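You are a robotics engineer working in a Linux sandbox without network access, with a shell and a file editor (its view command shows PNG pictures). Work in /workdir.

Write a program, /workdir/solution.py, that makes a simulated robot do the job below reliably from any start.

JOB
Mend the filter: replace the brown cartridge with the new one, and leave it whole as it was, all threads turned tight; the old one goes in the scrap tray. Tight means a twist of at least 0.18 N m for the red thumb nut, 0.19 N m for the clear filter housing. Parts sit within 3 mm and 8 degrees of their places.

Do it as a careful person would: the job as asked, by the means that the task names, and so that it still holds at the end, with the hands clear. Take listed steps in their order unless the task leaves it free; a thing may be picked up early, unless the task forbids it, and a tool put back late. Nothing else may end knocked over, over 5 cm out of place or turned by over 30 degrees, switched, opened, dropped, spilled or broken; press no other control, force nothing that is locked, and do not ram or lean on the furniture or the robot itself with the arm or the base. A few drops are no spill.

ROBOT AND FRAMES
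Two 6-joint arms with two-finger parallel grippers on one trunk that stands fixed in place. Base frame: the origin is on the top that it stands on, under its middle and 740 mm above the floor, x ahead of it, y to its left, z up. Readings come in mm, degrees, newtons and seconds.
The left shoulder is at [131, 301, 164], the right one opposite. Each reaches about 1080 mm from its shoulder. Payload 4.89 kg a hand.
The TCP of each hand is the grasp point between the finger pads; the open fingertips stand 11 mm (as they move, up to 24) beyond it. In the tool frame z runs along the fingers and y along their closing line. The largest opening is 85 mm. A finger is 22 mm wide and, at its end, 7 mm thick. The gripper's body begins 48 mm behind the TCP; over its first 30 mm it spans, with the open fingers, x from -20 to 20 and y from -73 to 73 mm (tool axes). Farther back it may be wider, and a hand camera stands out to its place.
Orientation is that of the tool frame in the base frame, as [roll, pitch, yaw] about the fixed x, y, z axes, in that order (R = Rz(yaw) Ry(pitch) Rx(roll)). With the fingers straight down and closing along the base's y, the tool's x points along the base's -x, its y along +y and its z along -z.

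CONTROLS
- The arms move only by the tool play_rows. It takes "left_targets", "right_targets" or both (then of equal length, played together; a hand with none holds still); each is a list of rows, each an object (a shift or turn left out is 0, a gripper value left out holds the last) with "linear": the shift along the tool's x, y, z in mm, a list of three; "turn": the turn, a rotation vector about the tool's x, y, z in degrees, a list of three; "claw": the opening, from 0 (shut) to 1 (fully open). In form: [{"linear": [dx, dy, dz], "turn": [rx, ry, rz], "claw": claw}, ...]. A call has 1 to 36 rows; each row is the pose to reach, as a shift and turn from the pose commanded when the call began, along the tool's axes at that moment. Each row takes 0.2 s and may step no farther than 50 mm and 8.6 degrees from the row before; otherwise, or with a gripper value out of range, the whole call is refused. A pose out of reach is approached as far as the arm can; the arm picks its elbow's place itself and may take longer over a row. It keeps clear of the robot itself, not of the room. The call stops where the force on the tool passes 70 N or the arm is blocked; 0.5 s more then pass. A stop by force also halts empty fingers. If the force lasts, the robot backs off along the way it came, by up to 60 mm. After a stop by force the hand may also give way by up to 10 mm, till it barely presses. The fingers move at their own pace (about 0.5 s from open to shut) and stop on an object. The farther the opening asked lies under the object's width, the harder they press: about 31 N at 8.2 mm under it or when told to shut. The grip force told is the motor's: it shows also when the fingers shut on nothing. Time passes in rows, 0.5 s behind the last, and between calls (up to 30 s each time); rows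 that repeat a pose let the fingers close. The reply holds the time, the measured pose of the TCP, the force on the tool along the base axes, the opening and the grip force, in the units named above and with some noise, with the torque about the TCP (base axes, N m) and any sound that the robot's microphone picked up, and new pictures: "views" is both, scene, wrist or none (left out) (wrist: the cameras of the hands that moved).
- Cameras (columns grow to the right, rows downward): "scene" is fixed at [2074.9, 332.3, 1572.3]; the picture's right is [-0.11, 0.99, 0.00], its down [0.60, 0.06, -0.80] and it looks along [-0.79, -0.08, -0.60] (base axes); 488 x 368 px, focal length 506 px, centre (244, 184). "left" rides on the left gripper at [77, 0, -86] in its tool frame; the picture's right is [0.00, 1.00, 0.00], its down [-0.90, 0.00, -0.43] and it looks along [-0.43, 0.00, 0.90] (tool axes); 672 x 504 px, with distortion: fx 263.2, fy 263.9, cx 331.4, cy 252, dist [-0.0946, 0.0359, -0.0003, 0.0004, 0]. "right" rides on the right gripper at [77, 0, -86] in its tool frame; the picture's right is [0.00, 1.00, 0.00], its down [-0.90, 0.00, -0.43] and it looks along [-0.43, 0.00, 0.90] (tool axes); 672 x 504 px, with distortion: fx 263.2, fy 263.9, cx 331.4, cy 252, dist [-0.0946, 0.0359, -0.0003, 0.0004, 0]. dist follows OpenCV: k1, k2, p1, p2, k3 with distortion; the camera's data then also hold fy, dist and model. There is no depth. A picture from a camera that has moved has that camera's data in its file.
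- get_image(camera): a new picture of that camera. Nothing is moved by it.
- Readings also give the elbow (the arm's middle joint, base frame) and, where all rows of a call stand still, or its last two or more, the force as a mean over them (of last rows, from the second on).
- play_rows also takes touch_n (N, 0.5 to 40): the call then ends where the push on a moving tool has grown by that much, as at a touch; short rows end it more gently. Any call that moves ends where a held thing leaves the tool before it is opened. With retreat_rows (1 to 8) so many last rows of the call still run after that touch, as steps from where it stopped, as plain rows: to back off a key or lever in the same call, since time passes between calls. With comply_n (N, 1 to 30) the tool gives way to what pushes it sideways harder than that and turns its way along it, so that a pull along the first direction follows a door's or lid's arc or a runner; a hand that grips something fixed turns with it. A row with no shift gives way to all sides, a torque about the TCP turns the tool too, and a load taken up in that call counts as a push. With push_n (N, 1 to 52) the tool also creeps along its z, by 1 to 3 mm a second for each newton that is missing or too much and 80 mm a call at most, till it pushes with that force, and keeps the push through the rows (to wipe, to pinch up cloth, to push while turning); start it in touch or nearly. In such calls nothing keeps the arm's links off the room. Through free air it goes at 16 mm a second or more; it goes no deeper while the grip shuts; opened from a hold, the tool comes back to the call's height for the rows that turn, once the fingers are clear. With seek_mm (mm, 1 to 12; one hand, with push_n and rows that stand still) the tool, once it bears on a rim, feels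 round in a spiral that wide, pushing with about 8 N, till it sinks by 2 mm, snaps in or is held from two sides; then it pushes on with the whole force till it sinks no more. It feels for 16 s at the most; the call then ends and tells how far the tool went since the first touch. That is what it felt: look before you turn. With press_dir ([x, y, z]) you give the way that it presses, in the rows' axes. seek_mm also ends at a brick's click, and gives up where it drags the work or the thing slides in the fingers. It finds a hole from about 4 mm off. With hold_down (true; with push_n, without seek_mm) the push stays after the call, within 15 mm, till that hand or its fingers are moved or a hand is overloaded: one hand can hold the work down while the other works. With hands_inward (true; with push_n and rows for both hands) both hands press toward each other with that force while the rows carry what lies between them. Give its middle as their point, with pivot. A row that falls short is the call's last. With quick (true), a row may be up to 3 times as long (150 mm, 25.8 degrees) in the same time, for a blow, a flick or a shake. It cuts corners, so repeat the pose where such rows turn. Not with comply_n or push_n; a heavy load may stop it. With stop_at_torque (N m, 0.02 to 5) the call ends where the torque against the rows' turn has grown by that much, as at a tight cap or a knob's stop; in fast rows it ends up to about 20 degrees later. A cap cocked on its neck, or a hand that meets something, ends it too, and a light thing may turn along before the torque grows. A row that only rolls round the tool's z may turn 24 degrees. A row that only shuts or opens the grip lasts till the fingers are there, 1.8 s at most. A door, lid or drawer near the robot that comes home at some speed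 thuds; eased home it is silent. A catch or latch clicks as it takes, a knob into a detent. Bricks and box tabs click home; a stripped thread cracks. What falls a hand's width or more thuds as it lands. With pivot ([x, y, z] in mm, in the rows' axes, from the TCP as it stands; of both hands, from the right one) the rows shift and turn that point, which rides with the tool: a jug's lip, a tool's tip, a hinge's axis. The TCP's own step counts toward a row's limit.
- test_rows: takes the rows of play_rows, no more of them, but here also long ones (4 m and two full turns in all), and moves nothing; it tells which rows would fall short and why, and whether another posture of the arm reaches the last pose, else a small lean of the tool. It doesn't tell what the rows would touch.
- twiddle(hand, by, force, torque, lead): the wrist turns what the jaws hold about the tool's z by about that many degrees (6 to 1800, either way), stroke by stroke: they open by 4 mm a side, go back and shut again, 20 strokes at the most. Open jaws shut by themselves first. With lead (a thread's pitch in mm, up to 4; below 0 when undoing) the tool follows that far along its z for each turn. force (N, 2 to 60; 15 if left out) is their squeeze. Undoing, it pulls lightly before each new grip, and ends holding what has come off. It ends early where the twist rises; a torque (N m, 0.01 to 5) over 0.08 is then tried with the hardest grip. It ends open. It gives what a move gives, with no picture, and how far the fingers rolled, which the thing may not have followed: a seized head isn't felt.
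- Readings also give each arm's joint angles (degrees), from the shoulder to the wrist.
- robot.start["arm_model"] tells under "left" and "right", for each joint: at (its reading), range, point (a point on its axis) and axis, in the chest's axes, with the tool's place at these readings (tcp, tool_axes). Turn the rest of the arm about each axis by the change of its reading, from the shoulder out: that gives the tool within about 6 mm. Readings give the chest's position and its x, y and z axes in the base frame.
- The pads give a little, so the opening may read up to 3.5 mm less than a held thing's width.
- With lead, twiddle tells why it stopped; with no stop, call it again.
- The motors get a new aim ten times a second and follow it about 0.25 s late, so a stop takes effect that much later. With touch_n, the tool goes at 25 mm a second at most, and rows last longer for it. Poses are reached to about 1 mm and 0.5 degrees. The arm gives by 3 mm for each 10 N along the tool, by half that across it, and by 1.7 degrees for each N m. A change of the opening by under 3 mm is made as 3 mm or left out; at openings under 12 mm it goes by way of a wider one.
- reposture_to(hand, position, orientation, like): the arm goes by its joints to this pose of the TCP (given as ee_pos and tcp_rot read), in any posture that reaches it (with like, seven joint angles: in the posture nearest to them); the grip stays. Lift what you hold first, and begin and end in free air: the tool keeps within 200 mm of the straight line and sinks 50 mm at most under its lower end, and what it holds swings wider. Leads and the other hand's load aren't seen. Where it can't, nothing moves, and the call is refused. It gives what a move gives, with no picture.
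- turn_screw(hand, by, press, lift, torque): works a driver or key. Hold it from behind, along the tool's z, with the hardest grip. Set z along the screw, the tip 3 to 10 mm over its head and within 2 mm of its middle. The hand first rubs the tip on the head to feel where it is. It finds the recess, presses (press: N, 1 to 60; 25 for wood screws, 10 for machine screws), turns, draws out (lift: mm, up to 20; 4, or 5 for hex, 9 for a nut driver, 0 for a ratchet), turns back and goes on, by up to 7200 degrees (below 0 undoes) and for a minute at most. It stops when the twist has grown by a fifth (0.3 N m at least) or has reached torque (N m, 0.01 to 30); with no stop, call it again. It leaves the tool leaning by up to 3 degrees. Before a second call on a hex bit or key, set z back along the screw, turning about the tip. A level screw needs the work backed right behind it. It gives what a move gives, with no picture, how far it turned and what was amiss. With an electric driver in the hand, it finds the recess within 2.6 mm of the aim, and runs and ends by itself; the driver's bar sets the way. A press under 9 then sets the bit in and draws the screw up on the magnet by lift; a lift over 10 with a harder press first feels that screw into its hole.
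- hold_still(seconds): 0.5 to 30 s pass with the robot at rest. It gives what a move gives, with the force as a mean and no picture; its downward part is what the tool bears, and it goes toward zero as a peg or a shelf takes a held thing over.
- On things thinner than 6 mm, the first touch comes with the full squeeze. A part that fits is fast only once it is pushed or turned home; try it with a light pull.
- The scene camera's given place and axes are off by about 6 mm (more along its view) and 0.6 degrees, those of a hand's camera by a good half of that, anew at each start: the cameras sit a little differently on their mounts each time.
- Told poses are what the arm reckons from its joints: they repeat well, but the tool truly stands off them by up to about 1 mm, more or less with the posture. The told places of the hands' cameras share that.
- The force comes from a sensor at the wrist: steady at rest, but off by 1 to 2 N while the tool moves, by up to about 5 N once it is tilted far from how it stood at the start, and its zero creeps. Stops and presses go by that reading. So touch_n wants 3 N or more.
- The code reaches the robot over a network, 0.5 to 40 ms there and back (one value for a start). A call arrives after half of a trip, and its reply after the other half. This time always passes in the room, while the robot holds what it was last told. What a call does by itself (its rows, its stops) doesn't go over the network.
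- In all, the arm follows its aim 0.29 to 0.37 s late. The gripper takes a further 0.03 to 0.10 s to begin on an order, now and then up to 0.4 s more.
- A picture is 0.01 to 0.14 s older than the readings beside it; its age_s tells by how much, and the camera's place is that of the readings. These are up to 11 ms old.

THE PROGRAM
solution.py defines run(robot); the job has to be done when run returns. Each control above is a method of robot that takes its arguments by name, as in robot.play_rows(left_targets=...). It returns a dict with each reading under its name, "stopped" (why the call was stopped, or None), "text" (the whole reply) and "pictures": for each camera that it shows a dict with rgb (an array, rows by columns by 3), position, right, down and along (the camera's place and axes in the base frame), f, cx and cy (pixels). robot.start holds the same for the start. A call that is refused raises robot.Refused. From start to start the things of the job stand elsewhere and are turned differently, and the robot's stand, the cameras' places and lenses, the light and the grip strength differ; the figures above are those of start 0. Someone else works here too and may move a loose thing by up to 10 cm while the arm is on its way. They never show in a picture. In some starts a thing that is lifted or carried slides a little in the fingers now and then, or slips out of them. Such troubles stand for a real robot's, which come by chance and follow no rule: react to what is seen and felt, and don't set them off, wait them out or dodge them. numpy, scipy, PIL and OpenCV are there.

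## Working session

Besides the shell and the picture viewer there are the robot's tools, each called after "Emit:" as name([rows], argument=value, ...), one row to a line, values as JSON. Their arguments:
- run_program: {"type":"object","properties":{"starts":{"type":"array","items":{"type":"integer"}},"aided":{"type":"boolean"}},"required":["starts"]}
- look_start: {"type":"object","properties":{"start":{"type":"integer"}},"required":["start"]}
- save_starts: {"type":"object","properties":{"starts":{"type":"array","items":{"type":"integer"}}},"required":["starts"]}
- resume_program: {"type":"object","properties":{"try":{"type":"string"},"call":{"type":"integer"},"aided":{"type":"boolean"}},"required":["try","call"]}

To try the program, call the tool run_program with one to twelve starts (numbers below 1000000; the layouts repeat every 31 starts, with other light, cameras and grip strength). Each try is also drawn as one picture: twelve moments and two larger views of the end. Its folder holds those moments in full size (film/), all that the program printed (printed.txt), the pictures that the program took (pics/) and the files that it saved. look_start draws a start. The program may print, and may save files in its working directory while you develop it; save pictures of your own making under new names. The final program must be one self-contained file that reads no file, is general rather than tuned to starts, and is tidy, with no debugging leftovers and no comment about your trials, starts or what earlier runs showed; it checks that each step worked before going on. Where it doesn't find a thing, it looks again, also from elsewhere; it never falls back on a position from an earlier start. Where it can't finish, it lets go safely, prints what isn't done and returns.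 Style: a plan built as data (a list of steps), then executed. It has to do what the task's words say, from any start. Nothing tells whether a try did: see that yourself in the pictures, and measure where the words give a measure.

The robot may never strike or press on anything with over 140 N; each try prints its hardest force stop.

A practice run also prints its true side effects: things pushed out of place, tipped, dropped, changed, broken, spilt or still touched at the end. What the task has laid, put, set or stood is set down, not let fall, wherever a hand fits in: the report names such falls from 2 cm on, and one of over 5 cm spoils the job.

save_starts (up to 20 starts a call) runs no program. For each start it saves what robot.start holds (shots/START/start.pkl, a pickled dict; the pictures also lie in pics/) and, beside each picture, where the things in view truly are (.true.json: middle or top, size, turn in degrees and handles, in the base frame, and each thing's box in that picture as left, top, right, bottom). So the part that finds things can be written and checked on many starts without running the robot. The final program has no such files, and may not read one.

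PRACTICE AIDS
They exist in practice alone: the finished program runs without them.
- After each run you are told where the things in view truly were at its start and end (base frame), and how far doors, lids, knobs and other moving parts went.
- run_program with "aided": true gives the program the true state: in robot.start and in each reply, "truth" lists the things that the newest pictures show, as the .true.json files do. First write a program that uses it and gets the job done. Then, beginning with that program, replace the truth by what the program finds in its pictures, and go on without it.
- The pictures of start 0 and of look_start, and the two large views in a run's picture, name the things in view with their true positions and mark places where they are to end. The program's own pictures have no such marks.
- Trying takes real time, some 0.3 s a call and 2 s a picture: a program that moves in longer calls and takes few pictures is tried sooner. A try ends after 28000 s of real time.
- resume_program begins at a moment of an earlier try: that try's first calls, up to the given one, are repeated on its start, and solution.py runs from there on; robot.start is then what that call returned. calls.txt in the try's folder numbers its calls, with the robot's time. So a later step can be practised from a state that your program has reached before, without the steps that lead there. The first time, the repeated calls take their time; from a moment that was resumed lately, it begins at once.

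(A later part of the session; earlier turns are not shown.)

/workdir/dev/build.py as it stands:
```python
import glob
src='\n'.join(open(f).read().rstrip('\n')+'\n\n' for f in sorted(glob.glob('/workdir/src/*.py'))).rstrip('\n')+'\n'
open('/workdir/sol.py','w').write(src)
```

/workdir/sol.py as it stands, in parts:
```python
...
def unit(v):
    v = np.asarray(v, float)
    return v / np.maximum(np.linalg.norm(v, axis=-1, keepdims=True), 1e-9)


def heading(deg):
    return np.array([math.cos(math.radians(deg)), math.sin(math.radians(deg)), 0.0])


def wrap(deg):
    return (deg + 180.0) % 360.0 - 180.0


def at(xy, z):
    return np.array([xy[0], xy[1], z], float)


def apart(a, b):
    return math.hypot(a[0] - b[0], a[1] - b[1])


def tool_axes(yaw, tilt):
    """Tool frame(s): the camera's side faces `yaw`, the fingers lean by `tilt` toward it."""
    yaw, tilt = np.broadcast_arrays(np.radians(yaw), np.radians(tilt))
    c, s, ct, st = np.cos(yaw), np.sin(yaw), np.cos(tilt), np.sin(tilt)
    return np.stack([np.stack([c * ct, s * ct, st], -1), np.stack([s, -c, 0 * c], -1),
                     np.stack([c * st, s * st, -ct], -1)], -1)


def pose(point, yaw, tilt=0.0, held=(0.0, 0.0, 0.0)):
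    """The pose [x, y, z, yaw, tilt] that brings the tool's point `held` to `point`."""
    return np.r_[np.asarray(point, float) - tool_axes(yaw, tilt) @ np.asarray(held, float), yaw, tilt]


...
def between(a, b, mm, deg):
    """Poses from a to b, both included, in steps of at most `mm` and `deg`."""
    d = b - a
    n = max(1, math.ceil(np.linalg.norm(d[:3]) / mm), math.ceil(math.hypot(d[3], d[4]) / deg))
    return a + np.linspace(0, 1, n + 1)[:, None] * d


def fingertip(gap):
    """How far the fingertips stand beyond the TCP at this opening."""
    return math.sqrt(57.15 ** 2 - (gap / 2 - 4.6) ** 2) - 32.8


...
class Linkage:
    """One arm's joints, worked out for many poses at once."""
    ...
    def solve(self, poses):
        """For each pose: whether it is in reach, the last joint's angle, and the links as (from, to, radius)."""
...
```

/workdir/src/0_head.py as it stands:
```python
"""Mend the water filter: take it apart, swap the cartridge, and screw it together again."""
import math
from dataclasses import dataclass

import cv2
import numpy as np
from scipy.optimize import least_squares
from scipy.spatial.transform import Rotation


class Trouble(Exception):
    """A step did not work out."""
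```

```bash
cd /workdir; cat > src/b1_view.py <<'E'
# --------------------------------------------------------------------------- pictures

class View:
    """A picture with its camera. `mount` is the camera's shift (mm) and turn (rad) from its told place."""

    def __init__(self, picture, tcp=None, axes=None, gap=None, mount=np.zeros(6)):
        self.rgb, self.tcp, self.tool, self.gap = picture["rgb"], tcp, axes, gap
        self.told = np.array(picture["position"]), np.stack([picture[k] for k in ("right", "down", "along")], 1)
        self.lens = np.array([[picture["f"], 0, picture["cx"]], [0, picture.get("fy", picture["f"]), picture["cy"]],
                              [0, 0, 1.0]])
        self.dist = np.array(picture.get("dist", np.zeros(5)), float)
        self.colour = cv2.GaussianBlur(self.rgb.astype(np.float32), (0, 0), 0.7)
        self.remount(mount)

    def remount(self, mount):
        self.eye = self.told[0] + self.told[1] @ mount[:3]
        self.axes = self.told[1] @ Rotation.from_rotvec(mount[3:]).as_matrix()

    def pixels(self, points):
        c = (np.asarray(points, float) - self.eye) @ self.axes
        depth = np.maximum(c[..., 2], 1e-3)
        x, y = np.clip(c[..., 0] / depth, -9, 9), np.clip(c[..., 1] / depth, -9, 9)
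        k1, k2, p1, p2, k3 = self.dist
        r = x * x + y * y
        k = 1 + r * (k1 + r * (k2 + r * k3))
        x, y = x * k + 2 * p1 * x * y + p2 * (r + 2 * x * x), y * k + p1 * (r + 2 * y * y) + 2 * p2 * x * y
        return np.stack([self.lens[0, 0] * x + self.lens[0, 2], self.lens[1, 1] * y + self.lens[1, 2]], -1)

    def rays(self, pixels):
        flat = cv2.undistortPointsIter(np.asarray(pixels, float).reshape(-1, 1, 2), self.lens, self.dist, None, None,
                                       (cv2.TERM_CRITERIA_COUNT, 20, 0)).reshape(-1, 2)
        return unit(np.c_[flat, np.ones(len(flat))] @ self.axes.T)

    def on_level(self, pixels, z):
        rays = self.rays(pixels)
        return self.eye + rays * ((z - self.eye[2]) / np.minimum(rays[:, 2:], -1e-3))

    def sample(self, pixels, image=None):
        shape = pixels.shape[:-1]
        uv = pixels.reshape(-1, shape[-1], 2).astype(np.float32)
        out = cv2.remap(self.colour if image is None else image, uv[..., 0], uv[..., 1], cv2.INTER_LINEAR,
                        borderMode=cv2.BORDER_REPLICATE)
        return out.reshape(shape + out.shape[2:])

    def shows(self, points, margin=1.5):
        """Which points lie in the picture and are not hidden by the hand's own fingers and body."""
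        uv = self.pixels(points)
        height, width = self.rgb.shape[:2]
        seen = (uv[..., 0] > 4) & (uv[..., 0] < width - 5) & (uv[..., 1] > 4) & (uv[..., 1] < height - 5)
        if self.tcp is None:
            return seen
        eye, ends = (self.eye - self.tcp) @ self.tool, (points - self.tcp) @ self.tool
        tip, y = fingertip(self.gap), self.gap / 2
        way = ends - eye
        way = np.where(np.abs(way) < 1e-6, 1e-6, way)
        boxes = [([-20, -75, -80], [20, 75, -46])]
        for s in (-1, 1):
            for half, y0, y1, z0, z1 in ((11, y, y + 8, tip - 38, tip), (11, y + 6, y + 14, tip - 38, tip - 5),
                                         (20, y - 5, y + 36, -50, tip - 36), (20, 8, 78, -80, tip - 52)):
                boxes.append(([-half, min(s * y0, s * y1), z0], [half, max(s * y0, s * y1), z1]))
        for low, high in boxes:
            a, b = (np.array(low) - margin - eye) / way, (np.array(high) + margin - eye) / way
            enter, leave = np.minimum(a, b).max(-1), np.maximum(a, b).min(-1)
            seen &= (enter > leave) | (enter > 1.2)
        return seen


def textured_points(views):
    """Points in space, from corners that are followed through pictures taken a short way apart."""
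    greys = [cv2.cvtColor(v.rgb, cv2.COLOR_RGB2GRAY) for v in views]
    corners = cv2.goodFeaturesToTrack(greys[0], 2500, 0.004, 3)
    if corners is None:
        return np.zeros((0, 3))
    tracks, good = [corners[:, 0]], True
    for view, grey in zip(views[1:], greys[1:]):
        best, least = np.zeros_like(tracks[0]), np.full(len(corners), np.inf)
        for level in (0, 130, 240):
            guess = view.pixels(views[0].on_level(tracks[0], level)).astype(np.float32)[:, None]
            found, ok, error = cv2.calcOpticalFlowPyrLK(greys[0], grey, corners, guess, winSize=(11, 11), maxLevel=2,
                                                        flags=cv2.OPTFLOW_USE_INITIAL_FLOW)
            error = np.where(ok[:, 0] > 0, error[:, 0], np.inf)
            best[error < least], least = found[error < least, 0], np.minimum(error, least)
        tracks.append(best)
        good &= least < 25
    across = [np.eye(3) - r[:, :, None] * r[:, None] for r in (v.rays(t) for v, t in zip(views, tracks))]
    points = np.linalg.solve(sum(across) + 1e-9 * np.eye(3), sum(a @ v.eye for a, v in zip(across, views))[..., None])[..., 0]
    for view, track in zip(views, tracks):
        good &= (np.linalg.norm(view.pixels(points) - track, axis=1) < 0.6) & view.shows(points, 5)
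    return points[good]
E
cat > src/d_arm.py <<'E'
# --------------------------------------------------------------------------- one arm

class Arm:
    """Moves one hand and keeps its readings, and the pose that it was last told."""

    def __init__(self, robot, side):
        self.robot, self.side = robot, side
        self.linkage = Linkage(robot.start, side)
        self.mount = np.zeros(6)
        self.read(robot.start)
        self.told = np.r_[self.tcp, 180.0, 0.0]
        self.resync()

    def read(self, reply):
        get = lambda name: reply[f"{self.side}_{name}"]
        self.tcp = np.array(get("ee_pos"), float)
        self.axes = Rotation.from_euler("xyz", get("tcp_rot"), degrees=True).as_matrix()
        self.force = np.array(reply.get(f"{self.side}_mean force", get("wrist_force")), float)
        self.twist = get("ft_torque")[2]
        self.gap, self.squeeze = get("finger_gap"), get("grasp_force")
        self.stopped = reply["stopped"]

    def resync(self):
        """Take the measured pose for the one last told."""
        yaw = math.degrees(math.atan2(self.axes[0, 1], -self.axes[1, 1]))
        tilt = math.degrees(math.atan2(self.axes[2, 0], -self.axes[2, 2]))
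        self.told = np.r_[self.tcp, self.told[3] + wrap(yaw - self.told[3]), tilt]
        self.told_axes = self.axes

    def off(self, p):
        """How far the hand is from a pose, in mm and in degrees."""
        turn = Rotation.from_matrix(self.axes.T @ tool_axes(p[3], p[4])).magnitude()
        return np.linalg.norm(self.tcp - p[:3]), math.degrees(turn)

    def play(self, poses, gap=None, **options):
        """Go through the poses, one a row; tell whether the last one was reached."""
        while len(poses):
            count = max(1, int(np.cumprod(np.abs(poses[:36, 3] - self.told[3]) < 170).sum()))
            part, poses = poses[:count], poses[count:]
            turns = Rotation.from_matrix(self.told_axes.T @ tool_axes(part[:, 3], part[:, 4])).as_rotvec(degrees=True)
            rows = [{"linear": ((p[:3] - self.told[:3]) @ self.told_axes).tolist(), "turn": turn.tolist()}
                    for p, turn in zip(part, turns)]
            if gap is not None:
                rows[0]["claw"] = min(1.0, gap / OPEN)
            self.read(self.robot.play_rows(**{f"{self.side}_targets": rows}, **options))
            mm, deg = self.off(part[-1])
            if self.stopped or mm > 6 or deg > 4:
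                self.told = min([self.told, *part], key=lambda p: sum(self.off(p)))
                self.resync()
                return False
            self.told, self.told_axes = part[-1].copy(), tool_axes(part[-1, 3], part[-1, 4])
        return True

    def line(self, goal, mm=40.0, deg=7.5, gap=None, **options):
        """A straight move that starts and ends gently."""
        shares = np.linspace(0, 1, len(between(self.told, goal, mm, deg)))
        if len(shares) > 2:
            shares = np.r_[0, shares[1] / 3, shares[1:-1], 1 - shares[1] / 3, 1]
        return self.play(self.told + shares[1:, None] * (goal - self.told), gap, **options)

    def settle(self, goal, mm=0.35, deg=0.25):
        """In free air, trim the pose till the readings show the goal."""
        for _ in range(3):
            self.play(np.array([goal, goal]))
            miss = self.off(goal)
            if miss[0] < mm and miss[1] < deg:
                return
            self.resync()

    def fingers(self, gap):
        self.play(np.array([self.told, self.told]), gap)

    def rest(self):
        self.read(self.robot.hold_still(seconds=0.5))

    def look(self):
        picture = self.robot.get_image(camera=self.side)["pictures"][self.side]
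        return View(picture, self.tcp, self.axes, self.gap, self.mount)
E
cat >> src/0_head.py <<'E'

OPEN = 85.0                  # the widest opening of the fingers, mm
E
python3 dev/build.py
cat > dev/rec.py <<'E'
"""dev: record every picture with tool pose and truth"""
import pickle, sol, numpy as np
N=[0]; TAG=['']
def install():
    def look(self):
        rep=self.robot.get_image(camera=self.side); P=rep['pictures'][self.side]
        N[0]+=1
        pickle.dump(dict(P,tcp=self.tcp,R=self.axes,gap=self.gap,side=self.side,mount=self.mount,told=self.told,truth=rep.get('truth')),open('v%03d%s.pkl'%(N[0],TAG[0]),'wb'))
        v=sol.View(P,self.tcp,self.axes,self.gap,self.mount); v.n=N[0]; v.truth=rep.get('truth'); return v
    sol.Arm.look=look
def load(f,mount=None):
    P=pickle.load(open(f,'rb')); v=sol.View(P,P['tcp'],P['R'],P['gap'],P['mount'] if mount is None else mount); v.truth=P['truth']; v.side=P['side']; v.name=f; return v
E
cat > solution.py <<'E'
import sys; sys.path[:0]=['/workdir','/workdir/dev']
from sol import *
import rec; rec.install()
def run(robot):
    A={s:Arm(robot,s) for s in ('left','right')}
    T={}
    for s,a in A.items():
        out=unit((a.tcp-a.linkage.base)*[1,1,0]); W=at(a.linkage.base+500*out,700)
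        yaw=180+math.degrees(math.atan2(W[1],W[0]+400))
        for tilt in (0,50):
            R=tool_axes(yaw,tilt)
            for sh in ((0,0,0),(0,60*a.linkage.sense*-1,0),(54,0,26)):
                g=pose(W+R@sh,yaw,tilt,(0,0,-242)); ok=a.line(g); a.play(g[None]); v=a.look()
                if not ok or max(a.off(g))>1: print('short',s,tilt,sh,a.off(g))
                for t in v.truth: T[t['name']]=t
    for t in robot.start['truth']: T[t['name']]=t
    F=np.array(T['clear filter housing']['centre'][:2])
    s=max(A,key=lambda s:-abs(apart(F,A[s].linkage.base)-500)); a=A[s]; b=A['left' if s=='right' else 'right']
    b.line(pose(at(b.linkage.base+420*heading(-b.linkage.sense*10),590),180))
    a.line(pose(at(F+[150,0],420),180,20),gap=66)
    d=a.linkage.base[:2]-F; y0=180+wrap(math.degrees(math.atan2(d[1],d[0]))-180)
    rec.TAG[0]='c'; log=[]
    for dy,tilt,z in ((0,25,380),(0,0,300),(-90,0,230),(90,0,230),(0,0,230),(100,30,230)):
        g=pose(at(F,z),y0+dy,tilt); ok=a.line(g); e0=a.off(g); a.play(np.array([g,g])); e1=a.off(g); a.settle(g); e2=a.off(g); v=a.look()
        log.append((ok,*np.round([*e0,*e1,*e2],2)))
        for t in v.truth: T[t['name']]=t
    import pickle; pickle.dump((T,log,{k:v for k,v in robot.start.items() if k!='pictures'}),open('truth.pkl','wb'))
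E
```

```text
(no output)
```

Emit:
run_program(starts=[62,63,66,67,70,73,77,80,81,86,88,90], aided=true)

```text
start 62: the program ran to its end; ended at 82 s after 73 calls; force stops 0; side effects: none; picture: runs/015_start62/film.png
truly, at the start (base frame, mm): new cartridge middle [192.0, -47.0, 20.0], turned 134.0 degrees; blue spacer ring middle [191.0, 92.0, 83.0], turned 45.0 degrees; black carbon block middle [191.0, 92.0, 108.0], turned 45.0 degrees; teal pressure disc middle [191.0, 92.0, 132.0], turned 45.0 degrees; clear filter housing middle [191.0, 92.0, 107.0], turned 45.0 degrees; brown cartridge middle [191.0, 92.0, 58.0], turned 45.0 degrees; filter scrap top [338.0, 280.0, 4.0], turned 9.0 degrees; scrap tray middle [338.0, 280.0, 18.0], turned 9.0 degrees
truly, at the end (base frame, mm): new cartridge middle [192.0, -47.0, 20.0], turned 134.0 degrees; blue spacer ring middle [191.0, 92.0, 83.0], turned 45.0 degrees; black carbon block middle [191.0, 92.0, 108.0], turned 45.0 degrees; teal pressure disc middle [191.0, 92.0, 132.0], turned 45.0 degrees; clear filter housing middle [191.0, 92.0, 107.0], turned 45.0 degrees; brown cartridge middle [191.0, 92.0, 58.0], turned 45.0 degrees; filter scrap top [338.0, 280.0, 4.0], turned 9.0 degrees; scrap tray middle [338.0, 280.0, 18.0], turned 9.0 degrees; leaflet middle [-208.0, 59.0, 133.0], turned 39.0 degrees

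start 63: the program crashed; ended at 40 s after 40 calls; force stops 0; side effects: none; picture: runs/015_start63/film.png
truly, at the start (base frame, mm): new cartridge middle [29.0, -255.0, 20.0], turned -132.0 degrees; blue spacer ring middle [85.0, -85.0, 83.0], turned 45.0 degrees; black carbon block middle [85.0, -85.0, 108.0], turned 45.0 degrees; teal pressure disc middle [85.0, -85.0, 132.0], turned 45.0 degrees; clear filter housing middle [85.0, -85.0, 107.0], turned 45.0 degrees; brown cartridge middle [85.0, -85.0, 58.0], turned 45.0 degrees; filter scrap top [344.0, 70.0, 4.0], turned 81.0 degrees; scrap tray middle [344.0, 70.0, 18.0], turned 81.0 degrees
truly, at the end (base frame, mm): new cartridge middle [29.0, -255.0, 20.0], turned -132.0 degrees; blue spacer ring middle [85.0, -85.0, 83.0], turned 45.0 degrees; black carbon block middle [85.0, -85.0, 108.0], turned 45.0 degrees; teal pressure disc middle [85.0, -85.0, 132.0], turned 45.0 degrees; clear filter housing middle [85.0, -85.0, 107.0], turned 45.0 degrees; brown cartridge middle [85.0, -85.0, 58.0], turned 45.0 degrees; filter scrap top [344.0, 70.0, 4.0], turned 81.0 degrees
short right 50 (54, 0, 26) (np.float64(1.06220925844603), 0.19334001571075185)
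Traceback (most recent call last):
  File "solution.py", line 24, in run
    g=pose(at(F,z),y0+dy,tilt); ok=a.line(g); e0=a.off(g); a.play(np.array([g,g])); e1=a.off(g); a.settle(g); e2=a.off(g); v=a.look()
                                                           ~~~~~~^^^^^^^^^^^^^^^^^
  File "/workdir/sol.py", line 328, in play
    self.read(self.robot.play_rows(**{f"{self.side}_targets": rows}, **options))
              ~~~~~~~~~~~~~~~~~~~~^^^^^^^^^^^^^^^^^^^^^^^^^^^^^^^^^^^^^^^^^^^^^
Refused: row 1 steps farther than a row can; nothing moved

start 66: the program ran to its end; ended at 87 s after 75 calls; force stops 0; side effects: none; picture: runs/015_start66/film.png
truly, at the start (base frame, mm): new cartridge middle [176.0, 291.0, 20.0], turned 60.0 degrees; blue spacer ring middle [230.0, 0.0, 83.0], turned -90.0 degrees; black carbon block middle [230.0, 0.0, 108.0], turned -90.0 degrees; teal pressure disc middle [230.0, 0.0, 132.0], turned -90.0 degrees; red thumb nut middle [230.0, 0.0, 145.0], turned -90.0 degrees; clear filter housing middle [230.0, 0.0, 107.0], turned -90.0 degrees; brown cartridge middle [230.0, 0.0, 58.0], turned -90.0 degrees; leaflet middle [478.0, 237.0, 133.0], turned -85.0 degrees
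truly, at the end (base frame, mm): new cartridge middle [176.0, 291.0, 20.0], turned 60.0 degrees; blue spacer ring middle [230.0, 0.0, 83.0], turned -90.0 degrees; black carbon block middle [230.0, 0.0, 108.0], turned -90.0 degrees; teal pressure disc middle [230.0, 0.0, 132.0], turned -90.0 degrees; red thumb nut middle [230.0, 0.0, 145.0], turned -90.0 degrees; clear filter housing middle [230.0, 0.0, 107.0], turned -90.0 degrees; brown cartridge middle [230.0, 0.0, 58.0], turned -90.0 degrees; filter scrap top [133.0, -224.0, 4.0], turned -108.0 degrees; scrap tray middle [133.0, -224.0, 18.0], turned -108.0 degrees; leaflet middle [478.0, 237.0, 133.0], turned -85.0 degrees

start 67: the program crashed; ended at 41 s after 40 calls; force stops 0; side effects: none; picture: runs/015_start67/film.png
truly, at the start (base frame, mm): new cartridge middle [92.0, -209.0, 20.0], turned 22.0 degrees; blue spacer ring middle [50.0, -120.0, 83.0], turned 45.0 degrees; black carbon block middle [50.0, -120.0, 108.0], turned 45.0 degrees; teal pressure disc middle [50.0, -120.0, 132.0], turned 45.0 degrees; clear filter housing middle [50.0, -120.0, 107.0], turned 45.0 degrees; brown cartridge middle [50.0, -120.0, 58.0], turned 45.0 degrees
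truly, at the end (base frame, mm): new cartridge middle [92.0, -209.0, 20.0], turned 22.0 degrees; blue spacer ring middle [50.0, -120.0, 83.0], turned 45.0 degrees; black carbon block middle [50.0, -120.0, 108.0], turned 45.0 degrees; teal pressure disc middle [50.0, -120.0, 132.0], turned 45.0 degrees; clear filter housing middle [50.0, -120.0, 107.0], turned 45.0 degrees; brown cartridge middle [50.0, -120.0, 58.0], turned 45.0 degrees; filter scrap top [235.0, 127.0, 4.0], turned 70.0 degrees
short right 0 (0, -60.0, 0) (np.float64(1.2268556353484636), 0.10609571277077212)
Traceback (most recent call last):
  File "solution.py", line 24, in run
    g=pose(at(F,z),y0+dy,tilt); ok=a.line(g); e0=a.off(g); a.play(np.array([g,g])); e1=a.off(g); a.settle(g); e2=a.off(g); v=a.look()
                                                           ~~~~~~^^^^^^^^^^^^^^^^^
  File "/workdir/sol.py", line 328, in play
    self.read(self.robot.play_rows(**{f"{self.side}_targets": rows}, **options))
              ~~~~~~~~~~~~~~~~~~~~^^^^^^^^^^^^^^^^^^^^^^^^^^^^^^^^^^^^^^^^^^^^^
Refused: row 1 steps farther than a row can; nothing moved

start 70: the program ran to its end; ended at 88 s after 73 calls; force stops 0; side effects: none; picture: runs/015_start70/film.png
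truly, at the start (base frame, mm): new cartridge middle [315.0, 107.0, 20.0], turned -12.0 degrees; blue spacer ring middle [230.0, 100.0, 83.0], turned -90.0 degrees; black carbon block middle [230.0, 100.0, 108.0], turned -90.0 degrees; teal pressure disc middle [230.0, 100.0, 132.0], turned -90.0 degrees; red thumb nut middle [230.0, 100.0, 145.0], turned -90.0 degrees; clear filter housing middle [230.0, 100.0, 107.0], turned -90.0 degrees; brown cartridge middle [230.0, 100.0, 58.0], turned -90.0 degrees; filter scrap top [130.0, -233.0, 4.0], turned -89.0 degrees; leaflet middle [523.0, 174.0, 133.0], turned -111.0 degrees
truly, at the end (base frame, mm): new cartridge middle [315.0, 107.0, 20.0], turned -12.0 degrees; blue spacer ring middle [230.0, 100.0, 83.0], turned -90.0 degrees; black carbon block middle [230.0, 100.0, 108.0], turned -90.0 degrees; teal pressure disc middle [230.0, 100.0, 132.0], turned -90.0 degrees; red thumb nut middle [230.0, 100.0, 145.0], turned -90.0 degrees; clear filter housing middle [230.0, 100.0, 107.0], turned -90.0 degrees; brown cartridge middle [230.0, 100.0, 58.0], turned -90.0 degrees; filter scrap top [130.0, -233.0, 4.0], turned -89.0 degrees; leaflet middle [523.0, 174.0, 133.0], turned -111.0 degrees; scrap tray middle [130.0, -233.0, 18.0], turned -89.0 degrees

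start 73: the program crashed; ended at 40 s after 40 calls; force stops 0; side effects: none; picture: runs/015_start73/film.png
truly, at the start (base frame, mm): new cartridge middle [0.0, 187.0, 20.0], turned 136.0 degrees; black carbon block middle [130.0, 100.0, 108.0], turned -90.0 degrees; teal pressure disc middle [130.0, 100.0, 132.0], turned -90.0 degrees; clear filter housing middle [130.0, 100.0, 107.0], turned -90.0 degrees; brown cartridge middle [130.0, 100.0, 58.0], turned -90.0 degrees; filter scrap top [30.0, -229.0, 4.0], turned -60.0 degrees; leaflet middle [468.0, 235.0, 133.0], turned -97.0 degrees
truly, at the end (base frame, mm): new cartridge middle [0.0, 187.0, 20.0], turned 136.0 degrees; blue spacer ring middle [130.0, 100.0, 83.0], turned -90.0 degrees; black carbon block middle [130.0, 100.0, 108.0], turned -90.0 degrees; teal pressure disc middle [130.0, 100.0, 132.0], turned -90.0 degrees; clear filter housing middle [130.0, 100.0, 107.0], turned -90.0 degrees; brown cartridge middle [130.0, 100.0, 58.0], turned -90.0 degrees; filter scrap top [30.0, -229.0, 4.0], turned -60.0 degrees; leaflet middle [468.0, 235.0, 133.0], turned -97.0 degrees
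Traceback (most recent call last):
  File "solution.py", line 24, in run
    g=pose(at(F,z),y0+dy,tilt); ok=a.line(g); e0=a.off(g); a.play(np.array([g,g])); e1=a.off(g); a.settle(g); e2=a.off(g); v=a.look()
                                                           ~~~~~~^^^^^^^^^^^^^^^^^
  File "/workdir/sol.py", line 328, in play
    self.read(self.robot.play_rows(**{f"{self.side}_targets": rows}, **options))
              ~~~~~~~~~~~~~~~~~~~~^^^^^^^^^^^^^^^^^^^^^^^^^^^^^^^^^^^^^^^^^^^^^
Refused: row 1 steps farther than a row can; nothing moved

start 77: the program crashed; ended at 41 s after 40 calls; force stops 0; side effects: none; picture: runs/015_start77/film.png
truly, at the start (base frame, mm): new cartridge middle [110.0, 271.0, 20.0], turned 10.0 degrees; clear filter housing middle [130.0, 100.0, 107.0], turned -90.0 degrees; filter scrap top [163.0, -107.0, 4.0], turned -62.0 degrees; leaflet middle [354.0, 319.0, 133.0], turned -70.0 degrees
truly, at the end (base frame, mm): new cartridge middle [110.0, 271.0, 20.0], turned 10.0 degrees; blue spacer ring middle [130.0, 100.0, 83.0], turned -90.0 degrees; black carbon block middle [130.0, 100.0, 108.0], turned -90.0 degrees; teal pressure disc middle [130.0, 100.0, 132.0], turned -90.0 degrees; clear filter housing middle [130.0, 100.0, 107.0], turned -90.0 degrees; brown cartridge middle [130.0, 100.0, 58.0], turned -90.0 degrees; filter scrap top [163.0, -107.0, 4.0], turned -62.0 degrees; leaflet middle [354.0, 319.0, 133.0], turned -70.0 degrees; scrap tray middle [163.0, -107.0, 18.0], turned -62.0 degrees
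short left 50 (0, 0, 0) (np.float64(1.0597017778469626), 0.12134212512517575)
Traceback (most recent call last):
  File "solution.py", line 24, in run
    g=pose(at(F,z),y0+dy,tilt); ok=a.line(g); e0=a.off(g); a.play(np.array([g,g])); e1=a.off(g); a.settle(g); e2=a.off(g); v=a.look()
                                                           ~~~~~~^^^^^^^^^^^^^^^^^
  File "/workdir/sol.py", line 328, in play
    self.read(self.robot.play_rows(**{f"{self.side}_targets": rows}, **options))
              ~~~~~~~~~~~~~~~~~~~~^^^^^^^^^^^^^^^^^^^^^^^^^^^^^^^^^^^^^^^^^^^^^
Refused: row 1 steps farther than a row can; nothing moved

start 80: the program ran to its end; ended at 86 s after 75 calls; force stops 0; side effects: none; picture: runs/015_start80/film.png
truly, at the start (base frame, mm): new cartridge middle [295.0, -192.0, 20.0], turned -100.0 degrees; blue spacer ring middle [120.0, 0.0, 83.0], turned 90.0 degrees; black carbon block middle [120.0, 0.0, 108.0], turned 90.0 degrees; teal pressure disc middle [120.0, 0.0, 132.0], turned 90.0 degrees; red thumb nut middle [120.0, 0.0, 145.0], turned 90.0 degrees; clear filter housing middle [120.0, 0.0, 107.0], turned 90.0 degrees; brown cartridge middle [120.0, 0.0, 58.0], turned 90.0 degrees; filter scrap top [183.0, 258.0, 4.0], turned 89.0 degrees
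truly, at the end (base frame, mm): new cartridge middle [295.0, -192.0, 20.0], turned -100.0 degrees; blue spacer ring middle [120.0, 0.0, 83.0], turned 90.0 degrees; black carbon block middle [120.0, 0.0, 108.0], turned 90.0 degrees; teal pressure disc middle [120.0, 0.0, 132.0], turned 90.0 degrees; red thumb nut middle [120.0, 0.0, 145.0], turned 90.0 degrees; clear filter housing middle [120.0, 0.0, 107.0], turned 90.0 degrees; brown cartridge middle [120.0, 0.0, 58.0], turned 90.0 degrees; filter scrap top [183.0, 258.0, 4.0], turned 89.0 degrees; scrap tray middle [183.0, 258.0, 18.0], turned 89.0 degrees; leaflet middle [-187.0, -184.0, 133.0], turned 95.0 degrees

start 81: the program ran to its end; ended at 84 s after 75 calls; force stops 0; side effects: none; picture: runs/015_start81/film.png
truly, at the start (base frame, mm): new cartridge middle [628.0, -15.0, 20.0], turned -81.0 degrees; blue spacer ring middle [420.0, 50.0, 83.0], turned 90.0 degrees; black carbon block middle [420.0, 50.0, 108.0], turned 90.0 degrees; teal pressure disc middle [420.0, 50.0, 132.0], turned 90.0 degrees; clear filter housing middle [420.0, 50.0, 107.0], turned 90.0 degrees; brown cartridge middle [420.0, 50.0, 58.0], turned 90.0 degrees; filter scrap top [449.0, 281.0, 4.0], turned 110.0 degrees; scrap tray middle [449.0, 281.0, 18.0], turned 110.0 degrees; leaflet middle [201.0, -102.0, 133.0], turned 80.0 degrees
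truly, at the end (base frame, mm): new cartridge middle [628.0, -15.0, 20.0], turned -81.0 degrees; blue spacer ring middle [420.0, 50.0, 83.0], turned 90.0 degrees; black carbon block middle [420.0, 50.0, 108.0], turned 90.0 degrees; teal pressure disc middle [420.0, 50.0, 132.0], turned 90.0 degrees; red thumb nut middle [420.0, 50.0, 145.0], turned 90.0 degrees; clear filter housing middle [420.0, 50.0, 107.0], turned 90.0 degrees; brown cartridge middle [420.0, 50.0, 58.0], turned 90.0 degrees; filter scrap top [449.0, 281.0, 4.0], turned 110.0 degrees; leaflet middle [240.0, -123.0, 133.0], turned 91.0 degrees; scrap tray middle [449.0, 281.0, 18.0], turned 110.0 degrees

start 86: the program ran to its end; ended at 86 s after 75 calls; force stops 0; side effects: filter leaflet is still touched; picture: runs/015_start86/film.png
truly, at the start (base frame, mm): new cartridge middle [337.0, -162.0, 20.0], turned 104.0 degrees; blue spacer ring middle [262.0, -21.0, 83.0], turned 135.0 degrees; black carbon block middle [262.0, -21.0, 108.0], turned 135.0 degrees; teal pressure disc middle [262.0, -21.0, 132.0], turned 135.0 degrees; clear filter housing middle [262.0, -21.0, 107.0], turned 135.0 degrees; brown cartridge middle [262.0, -21.0, 58.0], turned 135.0 degrees; filter scrap top [12.0, 206.0, 4.0], turned 112.0 degrees; leaflet middle [171.0, -245.0, 133.0], turned 134.0 degrees
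truly, at the end (base frame, mm): new cartridge middle [337.0, -162.0, 20.0], turned 104.0 degrees; blue spacer ring middle [262.0, -21.0, 83.0], turned 135.0 degrees; black carbon block middle [262.0, -21.0, 108.0], turned 135.0 degrees; teal pressure disc middle [262.0, -21.0, 132.0], turned 135.0 degrees; red thumb nut middle [262.0, -21.0, 145.0], turned 135.0 degrees; clear filter housing middle [262.0, -21.0, 107.0], turned 135.0 degrees; brown cartridge middle [262.0, -21.0, 58.0], turned 135.0 degrees; filter scrap top [12.0, 206.0, 4.0], turned 112.0 degrees; leaflet middle [220.0, -232.0, 136.0], turned 132.0 degrees; scrap tray middle [12.0, 206.0, 18.0], turned 112.0 degrees
short right 50 (0, -60.0, 0) (np.float64(1.0123702533976073), 0.1793376492303726)

start 88: the program ran to its end; ended at 88 s after 75 calls; force stops 0; side effects: none; picture: runs/015_start88/film.png
truly, at the start (base frame, mm): new cartridge middle [300.0, -77.0, 20.0], turned -74.0 degrees; blue spacer ring middle [191.0, 92.0, 83.0], turned 45.0 degrees; black carbon block middle [191.0, 92.0, 108.0], turned 45.0 degrees; teal pressure disc middle [191.0, 92.0, 132.0], turned 45.0 degrees; clear filter housing middle [191.0, 92.0, 107.0], turned 45.0 degrees; brown cartridge middle [191.0, 92.0, 58.0], turned 45.0 degrees; filter scrap top [310.0, 352.0, 4.0], turned 67.0 degrees
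truly, at the end (base frame, mm): new cartridge middle [300.0, -77.0, 20.0], turned -74.0 degrees; blue spacer ring middle [191.0, 92.0, 83.0], turned 45.0 degrees; black carbon block middle [191.0, 92.0, 108.0], turned 45.0 degrees; teal pressure disc middle [191.0, 92.0, 132.0], turned 45.0 degrees; clear filter housing middle [191.0, 92.0, 107.0], turned 45.0 degrees; brown cartridge middle [191.0, 92.0, 58.0], turned 45.0 degrees; filter scrap top [310.0, 352.0, 4.0], turned 67.0 degrees; scrap tray middle [310.0, 352.0, 18.0], turned 67.0 degrees; leaflet middle [-204.0, 106.0, 133.0], turned 38.0 degrees

start 90: the program ran to its end; ended at 86 s after 73 calls; force stops 0; side effects: none; picture: runs/015_start90/film.png
truly, at the start (base frame, mm): new cartridge middle [397.0, -49.0, 20.0], turned -25.0 degrees; blue spacer ring middle [262.0, -21.0, 83.0], turned 135.0 degrees; black carbon block middle [262.0, -21.0, 108.0], turned 135.0 degrees; teal pressure disc middle [262.0, -21.0, 132.0], turned 135.0 degrees; red thumb nut middle [262.0, -21.0, 145.0], turned 135.0 degrees; clear filter housing middle [262.0, -21.0, 107.0], turned 135.0 degrees; brown cartridge middle [262.0, -21.0, 58.0], turned 135.0 degrees; filter scrap top [171.0, 217.0, 4.0], turned 123.0 degrees; leaflet middle [276.0, -372.0, 133.0], turned 127.0 degrees
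truly, at the end (base frame, mm): new cartridge middle [397.0, -49.0, 20.0], turned -25.0 degrees; blue spacer ring middle [262.0, -21.0, 83.0], turned 135.0 degrees; black carbon block middle [262.0, -21.0, 108.0], turned 135.0 degrees; teal pressure disc middle [262.0, -21.0, 132.0], turned 135.0 degrees; red thumb nut middle [262.0, -21.0, 145.0], turned 135.0 degrees; clear filter housing middle [262.0, -21.0, 107.0], turned 135.0 degrees; brown cartridge middle [262.0, -21.0, 58.0], turned 135.0 degrees; filter scrap top [171.0, 217.0, 4.0], turned 123.0 degrees; scrap tray middle [171.0, 217.0, 18.0], turned 123.0 degrees; leaflet middle [303.0, -360.0, 133.0], turned 120.0 degrees
```

```bash
cd /workdir; ls; ls src dev runs | head -120; wc -l src/*
```

```text
__pycache__
dev
pics
runs
shots
sol.py
solution.py
src
start0
dev:
__pycache__
build.py
grid.py
lib.py
m0.png
m1.png
m2.png
m3.png
mont.py
rec.py
sum.py
top.py
vw.py
z.png
z2.png
z3.png

runs:
002_start1
004_start3
005_start3
006_start3
007_start3
008_start3
009_start3
010_start3
011_start3
012_start3
013_start3
014_start31
014_start35
014_start43
014_start55
014_start57
014_start59
015_start62
015_start63
015_start66
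015_start67
015_start70
015_start73
015_start77
015_start80
015_start81
015_start86
015_start88
015_start90

src:
0_head.py
a_geom.py
b1_view.py
c_room.py
d_arm.py
   15 src/0_head.py
   53 src/a_geom.py
   89 src/b1_view.py
  118 src/c_room.py
   78 src/d_arm.py
  353 total
```

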